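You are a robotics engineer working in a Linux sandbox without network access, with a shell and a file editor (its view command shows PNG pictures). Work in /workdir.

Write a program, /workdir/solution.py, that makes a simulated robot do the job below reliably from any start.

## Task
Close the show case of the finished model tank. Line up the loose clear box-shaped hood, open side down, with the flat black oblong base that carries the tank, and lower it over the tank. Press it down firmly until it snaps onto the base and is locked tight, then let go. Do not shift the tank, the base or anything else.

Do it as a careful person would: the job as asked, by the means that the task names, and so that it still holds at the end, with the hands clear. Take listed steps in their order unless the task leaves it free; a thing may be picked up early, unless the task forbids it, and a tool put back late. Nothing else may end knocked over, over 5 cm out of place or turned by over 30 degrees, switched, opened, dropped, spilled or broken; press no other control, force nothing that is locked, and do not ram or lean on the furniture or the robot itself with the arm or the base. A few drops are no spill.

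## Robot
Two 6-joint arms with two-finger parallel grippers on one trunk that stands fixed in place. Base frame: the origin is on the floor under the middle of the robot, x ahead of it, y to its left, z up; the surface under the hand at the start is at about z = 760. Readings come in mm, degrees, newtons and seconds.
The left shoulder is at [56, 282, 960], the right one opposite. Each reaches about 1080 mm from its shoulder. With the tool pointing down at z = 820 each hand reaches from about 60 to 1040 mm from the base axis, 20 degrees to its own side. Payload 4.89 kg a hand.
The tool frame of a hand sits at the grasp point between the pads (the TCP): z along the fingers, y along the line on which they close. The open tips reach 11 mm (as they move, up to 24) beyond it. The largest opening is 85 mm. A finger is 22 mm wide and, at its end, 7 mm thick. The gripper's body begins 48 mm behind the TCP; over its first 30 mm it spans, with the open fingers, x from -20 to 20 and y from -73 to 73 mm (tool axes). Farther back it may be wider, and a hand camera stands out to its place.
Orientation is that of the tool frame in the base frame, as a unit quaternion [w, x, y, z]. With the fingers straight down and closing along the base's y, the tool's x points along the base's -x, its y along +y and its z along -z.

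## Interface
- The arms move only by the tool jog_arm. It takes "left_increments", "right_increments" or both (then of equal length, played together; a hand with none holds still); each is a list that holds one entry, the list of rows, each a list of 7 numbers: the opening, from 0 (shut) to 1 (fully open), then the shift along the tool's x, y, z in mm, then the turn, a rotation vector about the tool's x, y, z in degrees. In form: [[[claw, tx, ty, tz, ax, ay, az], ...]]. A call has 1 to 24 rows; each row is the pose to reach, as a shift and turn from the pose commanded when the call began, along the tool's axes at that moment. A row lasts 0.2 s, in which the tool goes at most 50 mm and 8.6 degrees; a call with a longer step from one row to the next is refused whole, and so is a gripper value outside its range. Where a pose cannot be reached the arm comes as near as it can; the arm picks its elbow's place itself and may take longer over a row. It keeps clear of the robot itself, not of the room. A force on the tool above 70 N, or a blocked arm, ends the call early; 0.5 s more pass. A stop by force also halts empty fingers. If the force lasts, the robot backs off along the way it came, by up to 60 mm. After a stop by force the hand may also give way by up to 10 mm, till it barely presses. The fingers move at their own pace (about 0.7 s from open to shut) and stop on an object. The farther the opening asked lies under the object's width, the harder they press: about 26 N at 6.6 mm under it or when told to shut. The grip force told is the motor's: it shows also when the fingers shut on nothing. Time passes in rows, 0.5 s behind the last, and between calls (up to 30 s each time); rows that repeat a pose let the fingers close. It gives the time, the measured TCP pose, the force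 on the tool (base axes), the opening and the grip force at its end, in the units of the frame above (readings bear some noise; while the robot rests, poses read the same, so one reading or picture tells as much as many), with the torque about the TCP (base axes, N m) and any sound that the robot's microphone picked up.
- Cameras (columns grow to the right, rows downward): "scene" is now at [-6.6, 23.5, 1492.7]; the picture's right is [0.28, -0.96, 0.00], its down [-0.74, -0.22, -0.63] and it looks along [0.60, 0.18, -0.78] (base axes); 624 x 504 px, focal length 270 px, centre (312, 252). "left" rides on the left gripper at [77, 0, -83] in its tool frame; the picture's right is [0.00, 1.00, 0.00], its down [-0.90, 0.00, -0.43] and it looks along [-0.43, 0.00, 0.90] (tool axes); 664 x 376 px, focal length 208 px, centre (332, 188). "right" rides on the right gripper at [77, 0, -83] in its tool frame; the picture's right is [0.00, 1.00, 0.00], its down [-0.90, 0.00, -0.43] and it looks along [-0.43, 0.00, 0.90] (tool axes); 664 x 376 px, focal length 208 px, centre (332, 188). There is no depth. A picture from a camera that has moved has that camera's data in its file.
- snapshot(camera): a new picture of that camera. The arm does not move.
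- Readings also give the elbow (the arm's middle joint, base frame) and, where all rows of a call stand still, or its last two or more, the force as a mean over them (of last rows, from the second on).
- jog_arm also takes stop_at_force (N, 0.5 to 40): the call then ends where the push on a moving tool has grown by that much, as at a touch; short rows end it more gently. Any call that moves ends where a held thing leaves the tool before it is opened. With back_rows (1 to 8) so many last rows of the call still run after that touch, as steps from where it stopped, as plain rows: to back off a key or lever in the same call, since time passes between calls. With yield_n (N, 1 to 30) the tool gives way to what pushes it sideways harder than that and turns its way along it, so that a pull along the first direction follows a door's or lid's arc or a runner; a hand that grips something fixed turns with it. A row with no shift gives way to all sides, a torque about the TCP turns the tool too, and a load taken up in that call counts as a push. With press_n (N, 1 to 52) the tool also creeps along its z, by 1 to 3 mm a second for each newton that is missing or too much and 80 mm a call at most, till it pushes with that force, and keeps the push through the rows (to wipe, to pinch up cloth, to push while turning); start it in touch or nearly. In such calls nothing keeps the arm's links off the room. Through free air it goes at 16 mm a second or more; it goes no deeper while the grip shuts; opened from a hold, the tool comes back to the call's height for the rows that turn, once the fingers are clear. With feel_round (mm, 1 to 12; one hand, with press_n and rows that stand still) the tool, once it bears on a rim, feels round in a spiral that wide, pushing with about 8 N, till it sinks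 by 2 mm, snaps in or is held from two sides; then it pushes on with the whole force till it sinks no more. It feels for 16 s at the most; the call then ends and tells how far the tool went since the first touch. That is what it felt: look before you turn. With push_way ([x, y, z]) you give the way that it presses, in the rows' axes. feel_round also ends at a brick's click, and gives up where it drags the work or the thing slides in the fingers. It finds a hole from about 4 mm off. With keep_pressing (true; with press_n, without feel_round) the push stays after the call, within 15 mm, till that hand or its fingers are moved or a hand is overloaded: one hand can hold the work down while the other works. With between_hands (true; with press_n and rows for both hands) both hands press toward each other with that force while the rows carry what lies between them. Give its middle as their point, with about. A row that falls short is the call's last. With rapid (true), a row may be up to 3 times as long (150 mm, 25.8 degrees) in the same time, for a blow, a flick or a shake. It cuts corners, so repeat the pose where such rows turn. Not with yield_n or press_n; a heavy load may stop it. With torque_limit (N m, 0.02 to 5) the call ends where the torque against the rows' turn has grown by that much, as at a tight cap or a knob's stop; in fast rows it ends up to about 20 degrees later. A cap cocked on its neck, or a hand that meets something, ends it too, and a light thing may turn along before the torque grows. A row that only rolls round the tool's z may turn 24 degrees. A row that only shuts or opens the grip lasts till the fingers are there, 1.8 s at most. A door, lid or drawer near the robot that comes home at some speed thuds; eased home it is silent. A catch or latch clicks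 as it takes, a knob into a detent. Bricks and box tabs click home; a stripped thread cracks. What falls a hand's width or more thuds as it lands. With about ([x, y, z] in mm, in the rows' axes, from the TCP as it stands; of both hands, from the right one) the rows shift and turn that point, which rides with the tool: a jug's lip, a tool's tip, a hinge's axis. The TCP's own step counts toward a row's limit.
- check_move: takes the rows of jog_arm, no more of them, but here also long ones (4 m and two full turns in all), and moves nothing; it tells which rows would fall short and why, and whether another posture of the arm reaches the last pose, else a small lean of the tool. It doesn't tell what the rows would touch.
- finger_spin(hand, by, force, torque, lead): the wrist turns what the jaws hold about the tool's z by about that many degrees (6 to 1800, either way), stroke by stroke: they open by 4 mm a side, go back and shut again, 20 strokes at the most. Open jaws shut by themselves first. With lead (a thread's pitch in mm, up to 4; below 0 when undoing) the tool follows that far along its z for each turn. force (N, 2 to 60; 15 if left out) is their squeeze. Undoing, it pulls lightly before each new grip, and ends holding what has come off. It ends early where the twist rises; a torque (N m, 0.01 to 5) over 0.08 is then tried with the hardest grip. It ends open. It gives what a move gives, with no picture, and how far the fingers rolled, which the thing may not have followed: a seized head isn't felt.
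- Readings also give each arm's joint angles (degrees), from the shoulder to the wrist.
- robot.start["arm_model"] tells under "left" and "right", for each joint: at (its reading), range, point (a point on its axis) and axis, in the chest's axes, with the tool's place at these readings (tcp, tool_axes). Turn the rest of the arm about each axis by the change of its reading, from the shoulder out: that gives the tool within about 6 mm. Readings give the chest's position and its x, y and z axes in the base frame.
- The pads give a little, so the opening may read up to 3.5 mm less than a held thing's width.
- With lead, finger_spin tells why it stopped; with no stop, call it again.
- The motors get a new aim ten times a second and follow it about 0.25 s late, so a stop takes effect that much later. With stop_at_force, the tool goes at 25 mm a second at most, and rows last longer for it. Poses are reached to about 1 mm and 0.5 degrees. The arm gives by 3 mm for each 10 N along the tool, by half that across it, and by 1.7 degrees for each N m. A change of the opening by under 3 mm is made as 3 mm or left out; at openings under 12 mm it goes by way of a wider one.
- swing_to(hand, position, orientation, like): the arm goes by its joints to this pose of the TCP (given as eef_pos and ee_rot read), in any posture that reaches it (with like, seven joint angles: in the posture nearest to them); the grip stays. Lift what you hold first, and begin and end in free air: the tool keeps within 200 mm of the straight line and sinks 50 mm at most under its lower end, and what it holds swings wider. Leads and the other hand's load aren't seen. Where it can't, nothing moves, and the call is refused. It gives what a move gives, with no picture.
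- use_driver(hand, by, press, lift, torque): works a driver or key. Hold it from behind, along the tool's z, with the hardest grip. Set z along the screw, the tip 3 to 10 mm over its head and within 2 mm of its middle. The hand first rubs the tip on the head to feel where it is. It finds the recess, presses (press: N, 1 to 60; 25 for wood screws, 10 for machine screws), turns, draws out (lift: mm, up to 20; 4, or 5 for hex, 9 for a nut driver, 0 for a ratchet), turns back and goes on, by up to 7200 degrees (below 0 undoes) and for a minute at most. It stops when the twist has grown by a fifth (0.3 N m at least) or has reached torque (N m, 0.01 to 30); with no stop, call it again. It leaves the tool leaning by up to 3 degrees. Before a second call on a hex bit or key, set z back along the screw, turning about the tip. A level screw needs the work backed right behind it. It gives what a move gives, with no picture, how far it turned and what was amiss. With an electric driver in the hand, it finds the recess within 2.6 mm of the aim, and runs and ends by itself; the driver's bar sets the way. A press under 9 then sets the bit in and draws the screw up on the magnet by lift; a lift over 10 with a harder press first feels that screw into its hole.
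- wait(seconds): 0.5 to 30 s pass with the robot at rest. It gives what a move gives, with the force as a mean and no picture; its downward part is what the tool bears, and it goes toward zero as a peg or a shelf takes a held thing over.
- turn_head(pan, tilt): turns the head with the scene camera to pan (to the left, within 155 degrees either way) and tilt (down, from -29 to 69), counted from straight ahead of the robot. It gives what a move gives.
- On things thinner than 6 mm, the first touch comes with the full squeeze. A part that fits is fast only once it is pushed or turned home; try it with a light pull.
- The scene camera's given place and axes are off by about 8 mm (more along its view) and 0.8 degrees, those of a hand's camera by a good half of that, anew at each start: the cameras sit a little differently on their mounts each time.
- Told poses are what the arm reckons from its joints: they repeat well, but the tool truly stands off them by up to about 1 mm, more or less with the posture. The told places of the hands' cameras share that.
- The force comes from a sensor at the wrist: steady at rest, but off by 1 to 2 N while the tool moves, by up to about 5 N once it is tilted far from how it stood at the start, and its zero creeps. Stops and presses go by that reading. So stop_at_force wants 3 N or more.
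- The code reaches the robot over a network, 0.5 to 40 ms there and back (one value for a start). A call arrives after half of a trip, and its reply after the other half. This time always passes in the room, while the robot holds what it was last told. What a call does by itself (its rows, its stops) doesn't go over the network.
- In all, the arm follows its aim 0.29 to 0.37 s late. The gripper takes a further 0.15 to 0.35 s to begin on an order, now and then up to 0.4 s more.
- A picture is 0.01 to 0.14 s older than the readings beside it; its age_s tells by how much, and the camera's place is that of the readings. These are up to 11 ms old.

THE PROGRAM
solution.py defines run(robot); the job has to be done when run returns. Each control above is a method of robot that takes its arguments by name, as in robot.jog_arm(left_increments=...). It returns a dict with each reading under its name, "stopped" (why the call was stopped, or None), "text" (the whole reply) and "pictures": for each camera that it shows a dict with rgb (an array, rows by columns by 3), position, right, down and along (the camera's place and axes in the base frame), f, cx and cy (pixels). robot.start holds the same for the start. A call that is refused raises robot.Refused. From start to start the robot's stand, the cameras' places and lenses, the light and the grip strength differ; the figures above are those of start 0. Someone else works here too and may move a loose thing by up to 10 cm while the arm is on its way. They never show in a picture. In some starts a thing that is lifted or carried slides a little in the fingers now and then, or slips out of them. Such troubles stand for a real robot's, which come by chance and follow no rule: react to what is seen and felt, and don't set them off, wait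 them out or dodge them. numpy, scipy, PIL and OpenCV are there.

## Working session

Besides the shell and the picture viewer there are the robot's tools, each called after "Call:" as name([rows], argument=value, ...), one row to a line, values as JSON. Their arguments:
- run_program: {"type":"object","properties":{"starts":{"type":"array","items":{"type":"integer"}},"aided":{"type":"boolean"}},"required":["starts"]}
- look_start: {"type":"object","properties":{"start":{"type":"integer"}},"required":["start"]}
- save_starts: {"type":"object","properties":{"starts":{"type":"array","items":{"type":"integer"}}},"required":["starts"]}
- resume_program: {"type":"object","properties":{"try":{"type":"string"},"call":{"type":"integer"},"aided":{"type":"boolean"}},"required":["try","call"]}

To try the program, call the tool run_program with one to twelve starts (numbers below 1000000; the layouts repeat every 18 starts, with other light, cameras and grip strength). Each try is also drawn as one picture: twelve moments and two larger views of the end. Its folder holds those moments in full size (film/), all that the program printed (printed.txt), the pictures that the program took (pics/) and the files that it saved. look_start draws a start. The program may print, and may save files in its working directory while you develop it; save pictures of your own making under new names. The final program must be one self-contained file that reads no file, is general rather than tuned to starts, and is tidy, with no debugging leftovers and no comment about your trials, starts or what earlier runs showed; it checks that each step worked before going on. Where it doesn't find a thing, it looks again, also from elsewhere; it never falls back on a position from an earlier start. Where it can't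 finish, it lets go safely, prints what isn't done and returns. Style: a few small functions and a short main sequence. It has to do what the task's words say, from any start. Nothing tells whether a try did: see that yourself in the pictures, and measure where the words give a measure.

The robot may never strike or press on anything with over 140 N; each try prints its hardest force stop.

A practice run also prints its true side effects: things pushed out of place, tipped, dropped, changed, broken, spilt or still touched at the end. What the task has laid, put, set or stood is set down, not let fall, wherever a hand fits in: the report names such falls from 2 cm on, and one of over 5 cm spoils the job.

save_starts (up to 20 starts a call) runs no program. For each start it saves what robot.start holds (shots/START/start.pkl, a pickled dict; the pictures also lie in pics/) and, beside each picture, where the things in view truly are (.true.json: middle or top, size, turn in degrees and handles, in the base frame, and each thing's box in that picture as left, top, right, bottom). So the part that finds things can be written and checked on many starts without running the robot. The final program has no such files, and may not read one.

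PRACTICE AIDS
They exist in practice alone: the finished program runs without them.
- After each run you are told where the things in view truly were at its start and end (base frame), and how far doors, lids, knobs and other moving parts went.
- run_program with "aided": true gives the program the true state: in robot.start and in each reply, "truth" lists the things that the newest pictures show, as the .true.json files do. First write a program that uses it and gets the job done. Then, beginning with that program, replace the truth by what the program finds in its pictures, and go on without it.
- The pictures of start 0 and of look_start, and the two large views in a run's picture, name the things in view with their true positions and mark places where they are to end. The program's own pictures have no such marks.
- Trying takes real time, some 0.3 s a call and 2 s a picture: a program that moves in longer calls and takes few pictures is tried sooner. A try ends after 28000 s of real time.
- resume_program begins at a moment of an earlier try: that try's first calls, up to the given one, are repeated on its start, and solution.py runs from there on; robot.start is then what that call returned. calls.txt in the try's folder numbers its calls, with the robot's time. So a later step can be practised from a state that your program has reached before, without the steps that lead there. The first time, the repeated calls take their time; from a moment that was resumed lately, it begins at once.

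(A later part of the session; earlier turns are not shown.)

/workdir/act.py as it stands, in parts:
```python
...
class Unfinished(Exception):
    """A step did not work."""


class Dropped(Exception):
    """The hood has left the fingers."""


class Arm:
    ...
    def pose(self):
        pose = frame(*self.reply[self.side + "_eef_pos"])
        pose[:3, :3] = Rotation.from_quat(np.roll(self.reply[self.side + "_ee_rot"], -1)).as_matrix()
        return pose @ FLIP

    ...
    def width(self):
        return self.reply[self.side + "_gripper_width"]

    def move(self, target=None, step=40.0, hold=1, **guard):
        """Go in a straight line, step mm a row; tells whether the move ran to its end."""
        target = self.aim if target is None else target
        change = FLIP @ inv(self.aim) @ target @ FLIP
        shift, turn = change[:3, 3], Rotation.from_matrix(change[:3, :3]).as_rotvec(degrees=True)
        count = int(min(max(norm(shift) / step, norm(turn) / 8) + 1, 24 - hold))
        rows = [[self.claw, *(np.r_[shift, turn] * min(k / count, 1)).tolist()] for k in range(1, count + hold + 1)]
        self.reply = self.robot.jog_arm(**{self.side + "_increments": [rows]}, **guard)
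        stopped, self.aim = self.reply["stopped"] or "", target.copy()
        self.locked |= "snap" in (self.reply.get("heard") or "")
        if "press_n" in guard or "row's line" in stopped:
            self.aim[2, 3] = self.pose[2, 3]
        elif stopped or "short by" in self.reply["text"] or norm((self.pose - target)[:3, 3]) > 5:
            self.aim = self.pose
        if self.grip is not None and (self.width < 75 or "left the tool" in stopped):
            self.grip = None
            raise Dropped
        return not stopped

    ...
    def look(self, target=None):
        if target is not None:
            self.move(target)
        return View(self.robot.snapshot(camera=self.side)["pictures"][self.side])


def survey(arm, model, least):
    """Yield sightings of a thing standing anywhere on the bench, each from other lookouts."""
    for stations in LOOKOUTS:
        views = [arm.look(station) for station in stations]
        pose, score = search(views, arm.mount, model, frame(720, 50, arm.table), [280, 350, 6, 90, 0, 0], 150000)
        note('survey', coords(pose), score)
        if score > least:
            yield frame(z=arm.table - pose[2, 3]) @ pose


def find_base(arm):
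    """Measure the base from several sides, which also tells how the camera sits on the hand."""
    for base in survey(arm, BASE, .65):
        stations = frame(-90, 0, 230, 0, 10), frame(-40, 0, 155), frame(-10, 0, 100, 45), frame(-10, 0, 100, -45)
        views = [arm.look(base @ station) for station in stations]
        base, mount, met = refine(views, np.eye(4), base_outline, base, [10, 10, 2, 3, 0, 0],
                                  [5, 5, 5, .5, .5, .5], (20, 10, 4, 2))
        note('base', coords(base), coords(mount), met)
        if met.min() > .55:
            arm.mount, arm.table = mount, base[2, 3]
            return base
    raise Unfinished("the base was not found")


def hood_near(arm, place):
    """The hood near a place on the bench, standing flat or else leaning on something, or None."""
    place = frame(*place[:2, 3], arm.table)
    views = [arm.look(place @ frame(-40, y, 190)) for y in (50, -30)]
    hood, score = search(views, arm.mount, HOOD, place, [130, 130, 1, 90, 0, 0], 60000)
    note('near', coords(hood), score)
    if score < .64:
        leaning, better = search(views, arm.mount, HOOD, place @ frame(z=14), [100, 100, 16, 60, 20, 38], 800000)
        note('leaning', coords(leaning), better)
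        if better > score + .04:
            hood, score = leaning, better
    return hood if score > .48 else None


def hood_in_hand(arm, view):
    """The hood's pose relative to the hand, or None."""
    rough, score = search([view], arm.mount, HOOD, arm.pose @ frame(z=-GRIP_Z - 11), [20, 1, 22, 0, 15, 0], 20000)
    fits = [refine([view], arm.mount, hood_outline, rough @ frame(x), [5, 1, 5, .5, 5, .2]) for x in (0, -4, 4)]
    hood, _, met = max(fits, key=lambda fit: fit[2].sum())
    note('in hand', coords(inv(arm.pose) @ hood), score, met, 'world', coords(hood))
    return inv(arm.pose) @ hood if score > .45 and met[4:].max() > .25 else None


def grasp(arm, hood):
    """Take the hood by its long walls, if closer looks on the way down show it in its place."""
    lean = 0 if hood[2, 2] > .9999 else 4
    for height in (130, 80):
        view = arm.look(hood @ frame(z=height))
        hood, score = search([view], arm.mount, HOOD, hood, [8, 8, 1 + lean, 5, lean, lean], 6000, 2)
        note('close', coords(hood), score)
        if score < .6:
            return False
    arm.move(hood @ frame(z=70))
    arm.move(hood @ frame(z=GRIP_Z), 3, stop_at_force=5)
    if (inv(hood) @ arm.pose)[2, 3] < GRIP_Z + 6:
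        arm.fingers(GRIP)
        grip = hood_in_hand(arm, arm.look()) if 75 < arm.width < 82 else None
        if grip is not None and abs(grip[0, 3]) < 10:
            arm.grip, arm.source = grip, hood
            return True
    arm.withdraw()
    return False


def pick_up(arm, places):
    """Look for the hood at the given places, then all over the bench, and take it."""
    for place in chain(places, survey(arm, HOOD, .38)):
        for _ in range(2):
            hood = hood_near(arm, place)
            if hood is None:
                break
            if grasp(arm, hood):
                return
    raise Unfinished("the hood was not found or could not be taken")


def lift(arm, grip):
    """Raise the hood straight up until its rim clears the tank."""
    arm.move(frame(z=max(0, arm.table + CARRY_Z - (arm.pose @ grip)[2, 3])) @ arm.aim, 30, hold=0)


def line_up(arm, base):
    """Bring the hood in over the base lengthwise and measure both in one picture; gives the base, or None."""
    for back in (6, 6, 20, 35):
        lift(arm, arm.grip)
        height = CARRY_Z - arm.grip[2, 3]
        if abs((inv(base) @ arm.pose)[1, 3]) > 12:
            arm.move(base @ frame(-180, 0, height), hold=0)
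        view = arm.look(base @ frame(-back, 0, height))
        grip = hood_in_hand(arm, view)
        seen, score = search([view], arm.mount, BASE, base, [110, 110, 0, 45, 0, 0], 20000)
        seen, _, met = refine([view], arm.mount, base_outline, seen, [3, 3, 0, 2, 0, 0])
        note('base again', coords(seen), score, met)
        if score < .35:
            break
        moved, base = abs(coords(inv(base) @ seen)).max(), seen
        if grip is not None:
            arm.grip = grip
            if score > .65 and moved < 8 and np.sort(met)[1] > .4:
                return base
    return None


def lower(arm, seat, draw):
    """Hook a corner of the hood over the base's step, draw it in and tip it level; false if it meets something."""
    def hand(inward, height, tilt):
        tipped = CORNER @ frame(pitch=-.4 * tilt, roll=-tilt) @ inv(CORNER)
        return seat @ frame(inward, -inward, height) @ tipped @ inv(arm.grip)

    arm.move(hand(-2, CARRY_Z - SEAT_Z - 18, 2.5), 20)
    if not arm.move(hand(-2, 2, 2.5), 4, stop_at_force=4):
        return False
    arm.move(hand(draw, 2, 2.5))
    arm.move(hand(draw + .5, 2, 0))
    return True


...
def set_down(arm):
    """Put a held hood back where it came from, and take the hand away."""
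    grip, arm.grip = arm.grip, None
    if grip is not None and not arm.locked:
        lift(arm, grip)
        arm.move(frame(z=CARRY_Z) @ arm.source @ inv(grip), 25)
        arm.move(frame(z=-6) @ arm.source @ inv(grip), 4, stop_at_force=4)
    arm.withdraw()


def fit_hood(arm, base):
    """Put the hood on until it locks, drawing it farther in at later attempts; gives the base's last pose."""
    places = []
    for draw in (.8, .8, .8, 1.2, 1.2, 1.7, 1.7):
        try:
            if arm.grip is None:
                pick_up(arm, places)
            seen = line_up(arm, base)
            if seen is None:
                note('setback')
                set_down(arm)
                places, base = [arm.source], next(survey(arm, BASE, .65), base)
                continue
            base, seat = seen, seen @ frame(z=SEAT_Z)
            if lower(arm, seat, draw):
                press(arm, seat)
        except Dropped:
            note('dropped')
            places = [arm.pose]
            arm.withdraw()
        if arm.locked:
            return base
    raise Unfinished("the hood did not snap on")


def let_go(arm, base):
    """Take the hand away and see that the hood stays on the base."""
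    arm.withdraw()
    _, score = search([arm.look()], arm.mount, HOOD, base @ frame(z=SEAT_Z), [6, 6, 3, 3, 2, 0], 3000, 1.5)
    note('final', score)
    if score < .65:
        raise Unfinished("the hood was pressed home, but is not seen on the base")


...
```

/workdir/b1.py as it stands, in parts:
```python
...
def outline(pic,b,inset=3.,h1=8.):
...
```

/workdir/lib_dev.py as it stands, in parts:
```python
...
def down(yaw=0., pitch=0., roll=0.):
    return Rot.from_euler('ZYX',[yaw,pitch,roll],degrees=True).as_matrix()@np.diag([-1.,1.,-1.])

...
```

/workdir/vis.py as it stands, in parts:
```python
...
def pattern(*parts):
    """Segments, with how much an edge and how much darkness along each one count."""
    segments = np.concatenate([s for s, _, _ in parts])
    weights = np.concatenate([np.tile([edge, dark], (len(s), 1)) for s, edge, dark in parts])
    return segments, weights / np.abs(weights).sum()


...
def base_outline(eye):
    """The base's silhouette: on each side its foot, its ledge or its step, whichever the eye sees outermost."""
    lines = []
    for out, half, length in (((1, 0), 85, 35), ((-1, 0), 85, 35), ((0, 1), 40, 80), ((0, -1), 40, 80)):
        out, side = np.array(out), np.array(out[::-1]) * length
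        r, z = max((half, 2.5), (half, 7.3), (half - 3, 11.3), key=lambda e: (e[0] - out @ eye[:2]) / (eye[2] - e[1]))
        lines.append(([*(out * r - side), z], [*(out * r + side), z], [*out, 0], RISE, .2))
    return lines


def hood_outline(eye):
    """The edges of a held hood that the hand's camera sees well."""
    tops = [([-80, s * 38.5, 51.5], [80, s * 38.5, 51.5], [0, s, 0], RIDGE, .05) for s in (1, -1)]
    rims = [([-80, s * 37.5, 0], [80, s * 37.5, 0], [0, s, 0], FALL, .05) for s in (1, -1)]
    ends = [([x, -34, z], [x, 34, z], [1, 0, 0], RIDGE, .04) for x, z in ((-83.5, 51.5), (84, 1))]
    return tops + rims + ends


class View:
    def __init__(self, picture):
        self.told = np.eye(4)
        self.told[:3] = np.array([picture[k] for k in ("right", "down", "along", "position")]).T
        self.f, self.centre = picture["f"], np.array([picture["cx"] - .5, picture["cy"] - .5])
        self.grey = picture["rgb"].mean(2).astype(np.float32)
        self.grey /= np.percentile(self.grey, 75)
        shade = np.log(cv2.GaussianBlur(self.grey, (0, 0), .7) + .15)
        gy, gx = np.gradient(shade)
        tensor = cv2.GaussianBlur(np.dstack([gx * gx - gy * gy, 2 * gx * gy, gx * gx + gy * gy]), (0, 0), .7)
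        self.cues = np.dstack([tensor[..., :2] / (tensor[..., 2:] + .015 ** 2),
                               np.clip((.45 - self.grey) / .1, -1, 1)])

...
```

```bash
cd /workdir && cp solution.py solution_dev018.py && cat > final.py <<'EOF'
"""Close the show case: take the clear hood, lower it over the tank and snap it onto the base.

Things are found by matching their edges in the pictures of the left hand's camera.
Lengths are in mm and angles in degrees. Poses are 4 x 4 transforms; those of the hood
and the base lie at the middle of their undersides, with x along their length.
"""
from itertools import chain

import cv2
import numpy as np
from numpy.linalg import inv, norm
from scipy.ndimage import gaussian_filter1d, map_coordinates
from scipy.optimize import least_squares
from scipy.spatial.transform import Rotation


# ---------------------------------------------------------------- geometry

def frame(x=0.0, y=0.0, z=0.0, yaw=0.0, pitch=0.0, roll=0.0):
    """A pose, or an array of poses, from its coordinates."""
    v = np.stack(np.broadcast_arrays(x, y, z, yaw, pitch, roll), -1).astype(float)
    t = np.zeros(v.shape[:-1] + (4, 4))
    t[..., :3, :3] = Rotation.from_euler("ZYX", v[..., 3:], degrees=True).as_matrix()
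    t[..., :3, 3], t[..., 3, 3] = v[..., :3], 1
    return t


def coords(t):
    """The coordinates of a pose."""
    return np.r_[t[:3, 3], Rotation.from_matrix(t[:3, :3]).as_euler("ZYX", degrees=True)]


def rectangle(x, y, z):
    """The four sides of a level rectangle with half lengths x and y."""
    c = np.array([[x, y, z], [-x, y, z], [-x, -y, z], [x, -y, z]], float)
    return np.stack([c, np.roll(c, -1, 0)], 1)


def pattern(*parts):
    """Segments, with how much an edge and how much darkness along each one count."""
    segments = np.concatenate([s for s, _, _ in parts])
    weights = np.concatenate([np.tile([edge, dark], (len(s), 1)) for s, edge, dark in parts])
    return segments, weights / np.abs(weights).sum()


HOOD_TOP, HOOD_RIM = rectangle(83.5, 38.5, 52), rectangle(83.5, 38.5, 0)
HOOD_POSTS = np.stack([HOOD_TOP[:, 0], HOOD_RIM[:, 0]], 1)
HOOD = pattern((HOOD_TOP, 1, 0), (HOOD_RIM, 1, 0), (HOOD_POSTS, .4, 0))
BASE = pattern((rectangle(85, 40, 7), 1, 0), (rectangle(79, 35, 11), 0, 1),      # its edge, its black top
               (rectangle(95, 50, 0), 0, -1), (rectangle(25, 8, 38), 0, -.5))    # the lighter bench and tank
RISE, FALL, RIDGE = (1, 10), (1, -10), (2, -40)  # how a line looks: order and gain of the derivative across it

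TABLE_Z = 760.0                      # rough height of the bench
SEAT_Z = 8.0                         # the rim above the bench once the hood is home
CARRY_Z = 80.0                       # the rim above the bench while the hood is carried
GRIP_Z = 33.0                        # the grasp point above the rim
OPEN, GRIP = 1.0, 0.8                # openings of the fingers
CORNER = frame(-82.5, 37.5)          # the corner of the rim that is hooked on first
FLIP = np.diag([-1., 1., -1., 1.])   # between the tool's axes and a hand pose with z up
PARK = frame(480, -450, 1080)        # where the idle hand is out of the way
LOOKOUTS = [(frame(600, 30, 1080, 0, 15), frame(680, 130, 1020, 0, 5)),
            (frame(620, -70, 1020, 0, 5), frame(720, 30, 1000, 0, 0)),
            (frame(560, 200, 1060, 0, 5), frame(740, 240, 1000, 0, 0))]
RNG = np.random.default_rng(0)


def base_outline(eye):
    """The base's silhouette: on each side its foot, its ledge or its step, whichever the eye sees outermost."""
    lines = []
    for out, half, length in (((1, 0), 85, 35), ((-1, 0), 85, 35), ((0, 1), 40, 80), ((0, -1), 40, 80)):
        out, side = np.array(out), np.array(out[::-1]) * length
        r, z = max((half, 2.5), (half, 7.3), (half - 3, 11.3),
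                   key=lambda edge: (edge[0] - out @ eye[:2]) / (eye[2] - edge[1]))
        lines.append(([*(out * r - side), z], [*(out * r + side), z], [*out, 0], RISE, .2))
    return lines


def hood_outline(_eye):
    """The edges of a held hood that the hand's camera sees well."""
    tops = [([-80, s * 38.5, 51.5], [80, s * 38.5, 51.5], [0, s, 0], RIDGE, .05) for s in (1, -1)]
    rims = [([-80, s * 37.5, 0], [80, s * 37.5, 0], [0, s, 0], FALL, .05) for s in (1, -1)]
    ends = [([x, -34, z], [x, 34, z], [1, 0, 0], RIDGE, .04) for x, z in ((-83.5, 51.5), (84, 1))]
    return tops + rims + ends


# ---------------------------------------------------------------- seeing

class View:
    """A picture with its camera. A mount is a correction to the camera's told pose."""

    def __init__(self, picture):
        self.told = np.eye(4)
        self.told[:3] = np.array([picture[k] for k in ("right", "down", "along", "position")]).T
        self.f, self.centre = picture["f"], np.array([picture["cx"] - .5, picture["cy"] - .5])
        self.grey = picture["rgb"].mean(2).astype(np.float32)
        self.grey /= np.percentile(self.grey, 75)
        gy, gx = np.gradient(np.log(cv2.GaussianBlur(self.grey, (0, 0), .7) + .15))
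        tensor = cv2.GaussianBlur(np.dstack([gx * gx - gy * gy, 2 * gx * gy, gx * gx + gy * gy]), (0, 0), .7)
        direction = tensor[..., :2] / (tensor[..., 2:] + .015 ** 2)
        darkness = np.clip((.45 - self.grey) / .1, -1, 1)
        self.cues = np.dstack([direction, darkness])

    def project(self, points, poses, mount):
        """The pixels of a thing's points, for each of its poses."""
        m = (inv(self.told @ mount) @ poses)[..., :3, :]
        q = np.moveaxis(m[..., :3] @ points.reshape(-1, 3).T + m[..., 3:], -2, -1)
        uv = q[..., :2] / np.maximum(q[..., 2:], 10) * self.f + self.centre
        return uv.reshape(poses.shape[:-2] + points.shape[:-1] + (2,))

    def match(self, model, poses, mount, blur, samples):
        """How well the picture shows a pattern at each pose, up to 1."""
        segments, weights = model
        cues = cv2.GaussianBlur(self.cues, (0, 0), blur)
        t = ((np.arange(samples) + .5) / samples).astype(np.float32)
        scores = []
        for chunk in np.array_split(poses, len(poses) // 1500 + 1):
            ends = self.project(segments, chunk, mount).astype(np.float32).reshape(-1, 2, 2)
            a, d = ends[:, 0], ends[:, 1] - ends[:, 0]
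            seen = cv2.remap(cues, a[:, :1] + d[:, :1] * t, a[:, 1:] + d[:, 1:] * t, cv2.INTER_LINEAR)
            seen = cv2.reduce(seen, 1, cv2.REDUCE_AVG)[:, 0]
            du, dv = d.T
            edge = (seen[:, 0] * (dv * dv - du * du) - seen[:, 1] * 2 * du * dv) / (du * du + dv * dv + 1)
            edge, dark = edge.reshape(len(chunk), -1), seen[:, 2].reshape(len(chunk), -1)
            scores.append(edge @ weights[:, 0] + dark @ weights[:, 1])
        return np.concatenate(scores)

    def trace(self, line, pose, mount, reach):
        """Points along a line of an outline, the pixels where the picture shows them, and the normals there."""
        a, b, outward, look, contrast = line
        n = int(norm(np.subtract(b, a)) / 3)
        points = np.linspace(a, b, n)
        probes = np.stack([points, points + points[1] - points[0], points + outward])
        pixel, ahead, aside = self.project(probes, pose, mount)
        along = ahead - pixel
        normal = along[:, ::-1] * [1, -1] / (norm(along, axis=1, keepdims=True) + 1e-9)
        normal *= np.sign(((aside - pixel) * normal).sum(1, keepdims=True))
        depth = (inv(self.told @ mount) @ pose)[2] @ np.c_[points, np.ones(n)].T
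        across = normal * np.maximum(.75, (look == RIDGE) * .7 * self.f / depth)[:, None]

        steps = np.arange(-reach - 4, reach + 4.1, .25)
        grid = pixel + across * steps[:, None, None] + along * np.linspace(-.7, .7, 5)[:, None, None, None]
        profile = map_coordinates(self.grey, [grid[..., 1], grid[..., 0]], order=1, cval=np.nan).mean(0)
        order, gain = look
        response = np.nan_to_num(gain * gaussian_filter1d(profile, 4, axis=0, order=order))

        i, k = response[16:-16].argmax(0) + 16, np.arange(n)
        low, peak, high = response[i - 1, k], response[i, k], response[i + 1, k]
        good = (peak > contrast) & (peak > np.maximum(low, high))
        if look == RIDGE:
            flanks = profile[i, k] - profile[[i - 7, i + 7], k]
            good &= flanks.min(0) > .3 * flanks.max(0)
        shift = steps[i] + (low - high) / (8 * (low - 2 * peak + high) - 1e-9)
        return points[good], (pixel + across * shift[:, None])[good], normal[good]


def search(views, mount, model, origin, spread, count, blur=3.0):
    """The best pose within +-spread of origin, and its score: sample widely, then breed the best samples."""
    spread = np.array(spread, float)
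    offsets = RNG.uniform(-1, 1, (count, 6)) * spread
    jitter = np.minimum(spread / 3, [5, 5, 5, 4, 4, 4])
    for keep in (400, 200, 100, 60, 40, 20, 10, 5, 1):
        poses = origin @ frame(*offsets.T)
        scores = np.mean([v.match(model, poses, mount, blur, 6 if len(poses) > 9000 else 16) for v in views], 0)
        order = np.argsort(-scores)[:keep]
        best = offsets[order]
        brood = np.repeat(best, 12 if keep > 100 else 1500 // keep, 0)
        brood += RNG.normal(size=brood.shape) * jitter * RNG.uniform(.2, 1, (len(brood), 1))
        offsets = np.r_[best, brood.clip(-spread, spread)]
        jitter, blur = jitter * .72, max(.8, blur * .8)
    return poses[order[0]], scores[order[0]]


def refine(views, mount, outline, pose, slack, mount_slack=(0,) * 6, reaches=(8, 4, 2, 2)):
    """Fit a pose and the mount to sub-pixel edges; gives both, and the share of each line that was met."""
    scale, x = np.r_[slack, mount_slack, .3], np.zeros(13)

    def unpack(x):
        return pose @ frame(*(x * scale)[:6]), mount @ frame(*(x * scale)[6:12])

    def misses(x):
        state, bloom = unpack(x), x[12] * scale[12]
        return [((view.project(points, *state) - pixels) * normal).sum(1) + bloom * (line[3] != RIDGE)
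                for view, line, points, pixels, normal in found]

    for reach in reaches:
        now, eye = unpack(x)
        found = [(view, line, *view.trace(line, now, eye, reach)) for view in views
                 for line in outline((inv(now) @ view.told @ eye)[:3, 3])]
        x = least_squares(lambda x: np.r_[np.concatenate(misses(x)) / .5, x], x, loss="cauchy").x
    met = [3 * (abs(miss) < .7).sum() / norm(np.subtract(*f[1][:2])) for miss, f in zip(misses(x), found)]
    return *unpack(x), np.reshape(met, (len(views), -1)).mean(0)


# ---------------------------------------------------------------- the arm

class Unfinished(Exception):
    """A step did not work."""


class Dropped(Exception):
    """The hood has left the fingers."""


class Arm:
    """One arm. Its poses lie at the TCP, with z up and x ahead while the fingers point down."""

    def __init__(self, robot, side):
        self.robot, self.side, self.reply = robot, side, robot.start
        self.aim, self.claw = self.pose, OPEN
        self.mount = np.eye(4)  # correction to the told pose of the hand's camera
        self.table = TABLE_Z    # height of the bench
        self.grip = None        # pose of the held hood relative to the hand
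        self.source = None      # where the hood was taken from
        self.locked = False     # whether it has snapped on

    @property
    def pose(self):
        pose = frame(*self.reply[self.side + "_eef_pos"])
        pose[:3, :3] = Rotation.from_quat(np.roll(self.reply[self.side + "_ee_rot"], -1)).as_matrix()
        return pose @ FLIP

    @property
    def width(self):
        return self.reply[self.side + "_gripper_width"]

    def move(self, target=None, step=40.0, hold=1, **guard):
        """Go in a straight line, step mm a row, and stay for hold rows; tells whether the move ran to its end."""
        target = self.aim if target is None else target
        change = FLIP @ inv(self.aim) @ target @ FLIP
        shift, turn = change[:3, 3], Rotation.from_matrix(change[:3, :3]).as_rotvec(degrees=True)
        count = int(min(max(norm(shift) / step, norm(turn) / 8) + 1, 24 - hold))
        rows = [[self.claw, *(np.r_[shift, turn] * min(k / count, 1)).tolist()] for k in range(1, count + hold + 1)]
        self.reply = self.robot.jog_arm(**{self.side + "_increments": [rows]}, **guard)

        stopped, self.aim = self.reply["stopped"] or "", target.copy()
        if "press_n" in guard or "row's line" in stopped:
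            self.aim[2, 3] = self.pose[2, 3]
        elif stopped or "short by" in self.reply["text"] or norm((self.pose - target)[:3, 3]) > 5:
            self.aim = self.pose
        self.locked |= "snap" in (self.reply.get("heard") or "")
        if self.grip is not None and (self.width < 75 or "left the tool" in stopped):
            self.grip = None
            raise Dropped
        return not stopped

    def fingers(self, claw):
        self.claw, self.grip = claw, None
        self.move(hold=3)

    def withdraw(self):
        self.fingers(OPEN)
        self.move(self.aim @ frame(z=70), 25)

    def look(self, target=None):
        if target is not None:
            self.move(target)
        return View(self.robot.snapshot(camera=self.side)["pictures"][self.side])


# ---------------------------------------------------------------- finding the parts

def survey(arm, model, least):
    """Yield sightings of a thing standing anywhere on the bench, each from other lookouts."""
    for stations in LOOKOUTS:
        views = [arm.look(station) for station in stations]
        pose, score = search(views, arm.mount, model, frame(720, 50, arm.table), [280, 350, 6, 90, 0, 0], 150000)
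        if score > least:
            yield frame(z=arm.table - pose[2, 3]) @ pose


def find_base(arm):
    """Measure the base from several sides, which also tells how the camera sits on the hand."""
    stations = frame(-90, 0, 230, 0, 10), frame(-40, 0, 155), frame(-10, 0, 100, 45), frame(-10, 0, 100, -45)
    for base in survey(arm, BASE, .65):
        views = [arm.look(base @ station) for station in stations]
        base, mount, met = refine(views, np.eye(4), base_outline, base, [10, 10, 2, 3, 0, 0],
                                  [5, 5, 5, .5, .5, .5], (20, 10, 4, 2))
        if met.min() > .55:
            arm.mount, arm.table = mount, base[2, 3]
            return base
    raise Unfinished("the base was not found")


def hood_near(arm, place):
    """The hood near a place on the bench, standing flat or else leaning on something, or None."""
    place = frame(*place[:2, 3], arm.table)
    views = [arm.look(place @ frame(-40, y, 190)) for y in (50, -30)]
    hood, score = search(views, arm.mount, HOOD, place, [130, 130, 1, 90, 0, 0], 60000)
    if score < .64:
        leaning, better = search(views, arm.mount, HOOD, place @ frame(z=14), [100, 100, 16, 60, 20, 38], 800000)
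        if better > score + .04:
            hood, score = leaning, better
    return hood if score > .48 else None


def hood_in_hand(arm, view):
    """The hood's pose relative to the hand, or None."""
    rough, score = search([view], arm.mount, HOOD, arm.pose @ frame(z=-GRIP_Z - 11), [20, 1, 22, 0, 15, 0], 20000)
    fits = [refine([view], arm.mount, hood_outline, rough @ frame(x), [5, 1, 5, .5, 5, .2]) for x in (0, -4, 4)]
    hood, _, met = max(fits, key=lambda fit: fit[2].sum())
    return inv(arm.pose) @ hood if score > .45 and met[4:].max() > .25 else None


# ---------------------------------------------------------------- the job

def grasp(arm, hood):
    """Take the hood by its long walls, if closer looks on the way down show it in its place."""
    lean = 0 if hood[2, 2] > .9999 else 4
    for height in (130, 80):
        view = arm.look(hood @ frame(z=height))
        hood, score = search([view], arm.mount, HOOD, hood, [8, 8, 1 + lean, 5, lean, lean], 6000, 2)
        if score < .6:
            return False
    arm.move(hood @ frame(z=70))
    arm.move(hood @ frame(z=GRIP_Z), 3, stop_at_force=5)
    if (inv(hood) @ arm.pose)[2, 3] < GRIP_Z + 6:
        arm.fingers(GRIP)
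        grip = hood_in_hand(arm, arm.look()) if 75 < arm.width < 82 else None
        if grip is not None and abs(grip[0, 3]) < 10:
            arm.grip, arm.source = grip, hood
            return True
    arm.withdraw()
    return False


def pick_up(arm, places):
    """Look for the hood at the given places, then all over the bench, and take it."""
    for place in chain(places, survey(arm, HOOD, .38)):
        for _ in range(2):
            hood = hood_near(arm, place)
            if hood is None:
                break
            if grasp(arm, hood):
                return
    raise Unfinished("the hood was not found or could not be taken")


def lift(arm, grip):
    """Raise the hood straight up until its rim clears the tank."""
    arm.move(frame(z=max(0, arm.table + CARRY_Z - (arm.pose @ grip)[2, 3])) @ arm.aim, 30, hold=0)


def line_up(arm, base):
    """Bring the hood in over the base lengthwise and measure both in one picture; gives the base, or None."""
    for back in (6, 6, 20, 35):
        lift(arm, arm.grip)
        height = CARRY_Z - arm.grip[2, 3]
        if abs((inv(base) @ arm.pose)[1, 3]) > 12:
            arm.move(base @ frame(-180, 0, height), hold=0)
        view = arm.look(base @ frame(-back, 0, height))
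        grip = hood_in_hand(arm, view)
        seen, score = search([view], arm.mount, BASE, base, [110, 110, 0, 45, 0, 0], 20000)
        if score < .35:
            break
        seen, _, met = refine([view], arm.mount, base_outline, seen, [3, 3, 0, 2, 0, 0])
        moved, base = abs(coords(inv(base) @ seen)).max(), seen
        if grip is not None:
            arm.grip = grip
            if score > .65 and moved < 8 and np.sort(met)[1] > .4:
                return base
    return None


def lower(arm, seat, draw):
    """Hook a corner of the hood over the base's step, draw it in and tip it level; false if it meets something."""
    def hand(inward, height, tilt):
        tipped = CORNER @ frame(pitch=-.4 * tilt, roll=-tilt) @ inv(CORNER)
        return seat @ frame(inward, -inward, height) @ tipped @ inv(arm.grip)

    arm.move(hand(-2, CARRY_Z - SEAT_Z - 18, 2.5), 20)
    if not arm.move(hand(-2, 2, 2.5), 4, stop_at_force=4):
        return False
    arm.move(hand(draw, 2, 2.5))
    arm.move(hand(draw + .5, 2, 0))
    return True


def press(arm, seat):
    """Press harder and harder until the hood snaps on; with no snap heard, see whether its rim is home."""
    for force in (4, 8, 12, 16, 20, 25):
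        arm.move(hold=4, press_n=force)
        if arm.locked and force >= 20:
            break
    arm.move(hold=6, press_n=1)
    grip = None if arm.locked else hood_in_hand(arm, arm.look())
    if grip is not None:
        gaps = (inv(seat) @ arm.pose @ grip @ frame([-85, 85]))[:, 2, 3]
        arm.locked = -4 < gaps.max() < 2


def set_down(arm):
    """Put a held hood back where it came from, and take the hand away."""
    grip, arm.grip = arm.grip, None
    if grip is not None and not arm.locked:
        lift(arm, grip)
        arm.move(frame(z=CARRY_Z) @ arm.source @ inv(grip), 25)
        arm.move(frame(z=-6) @ arm.source @ inv(grip), 4, stop_at_force=4)
    arm.withdraw()


def fit_hood(arm, base):
    """Put the hood on until it locks, drawing it farther in at later attempts; gives the base's last pose."""
    places = []
    for draw in (.8, .8, .8, 1.2, 1.2, 1.7, 1.7):
        try:
            if arm.grip is None:
                pick_up(arm, places)
            seen = line_up(arm, base)
            if seen is None:
                set_down(arm)
                places, base = [arm.source], next(survey(arm, BASE, .65), base)
                continue
            base, seat = seen, seen @ frame(z=SEAT_Z)
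            if lower(arm, seat, draw):
                press(arm, seat)
        except Dropped:
            places = [arm.pose]
            arm.withdraw()
        if arm.locked:
            return base
    raise Unfinished("the hood did not snap on")


def let_go(arm, base):
    """Take the hand away and see that the hood stays on the base."""
    arm.withdraw()
    _, score = search([arm.look()], arm.mount, HOOD, base @ frame(z=SEAT_Z), [6, 6, 3, 3, 2, 0], 3000, 1.5)
    if score < .65:
        raise Unfinished("the hood was pressed down, but is not seen on the base")
    arm.move(arm.aim @ frame(z=70))


def run(robot):
    arm = Arm(robot, "left")
    try:
        Arm(robot, "right").move(PARK)
        base = find_base(arm)
        base = fit_hood(arm, base)
        let_go(arm, base)
    except (Unfinished, robot.Refused) as reason:
        set_down(arm)
        print("Closing the show case is not done:", reason)
EOF
python3 -c "
import ast,sys
src=open('final.py').read()
t=ast.parse(src)
names={n.id for n in ast.walk(t) if isinstance(n,ast.Name) and isinstance(n.ctx,ast.Load)}|{n.attr for n in ast.walk(t) if isinstance(n,ast.Attribute)}
defs={n.name for n in ast.walk(t) if isinstance(n,(ast.FunctionDef,ast.ClassDef))}|{n.id for n in ast.walk(t) if isinstance(n,ast.Name) and isinstance(n.ctx,ast.Store)}
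print('unused',defs-names); print(max(len(l) for l in src.splitlines()), len(src.splitlines()))
import final
" && cp final.py solution.py && diff <(cat vis.py act.py | grep -v '^\s*note(' | sed 's/#.*//' | grep -v '^\s*$' | grep -v '"""' | sort) <(sed 's/#.*//' final.py | grep -v '^\s*$' | grep -v '"""' | sort) | grep -c '^[<>]'
```

```text
unused {'run', '_', '__init__'}
116 442
61
```

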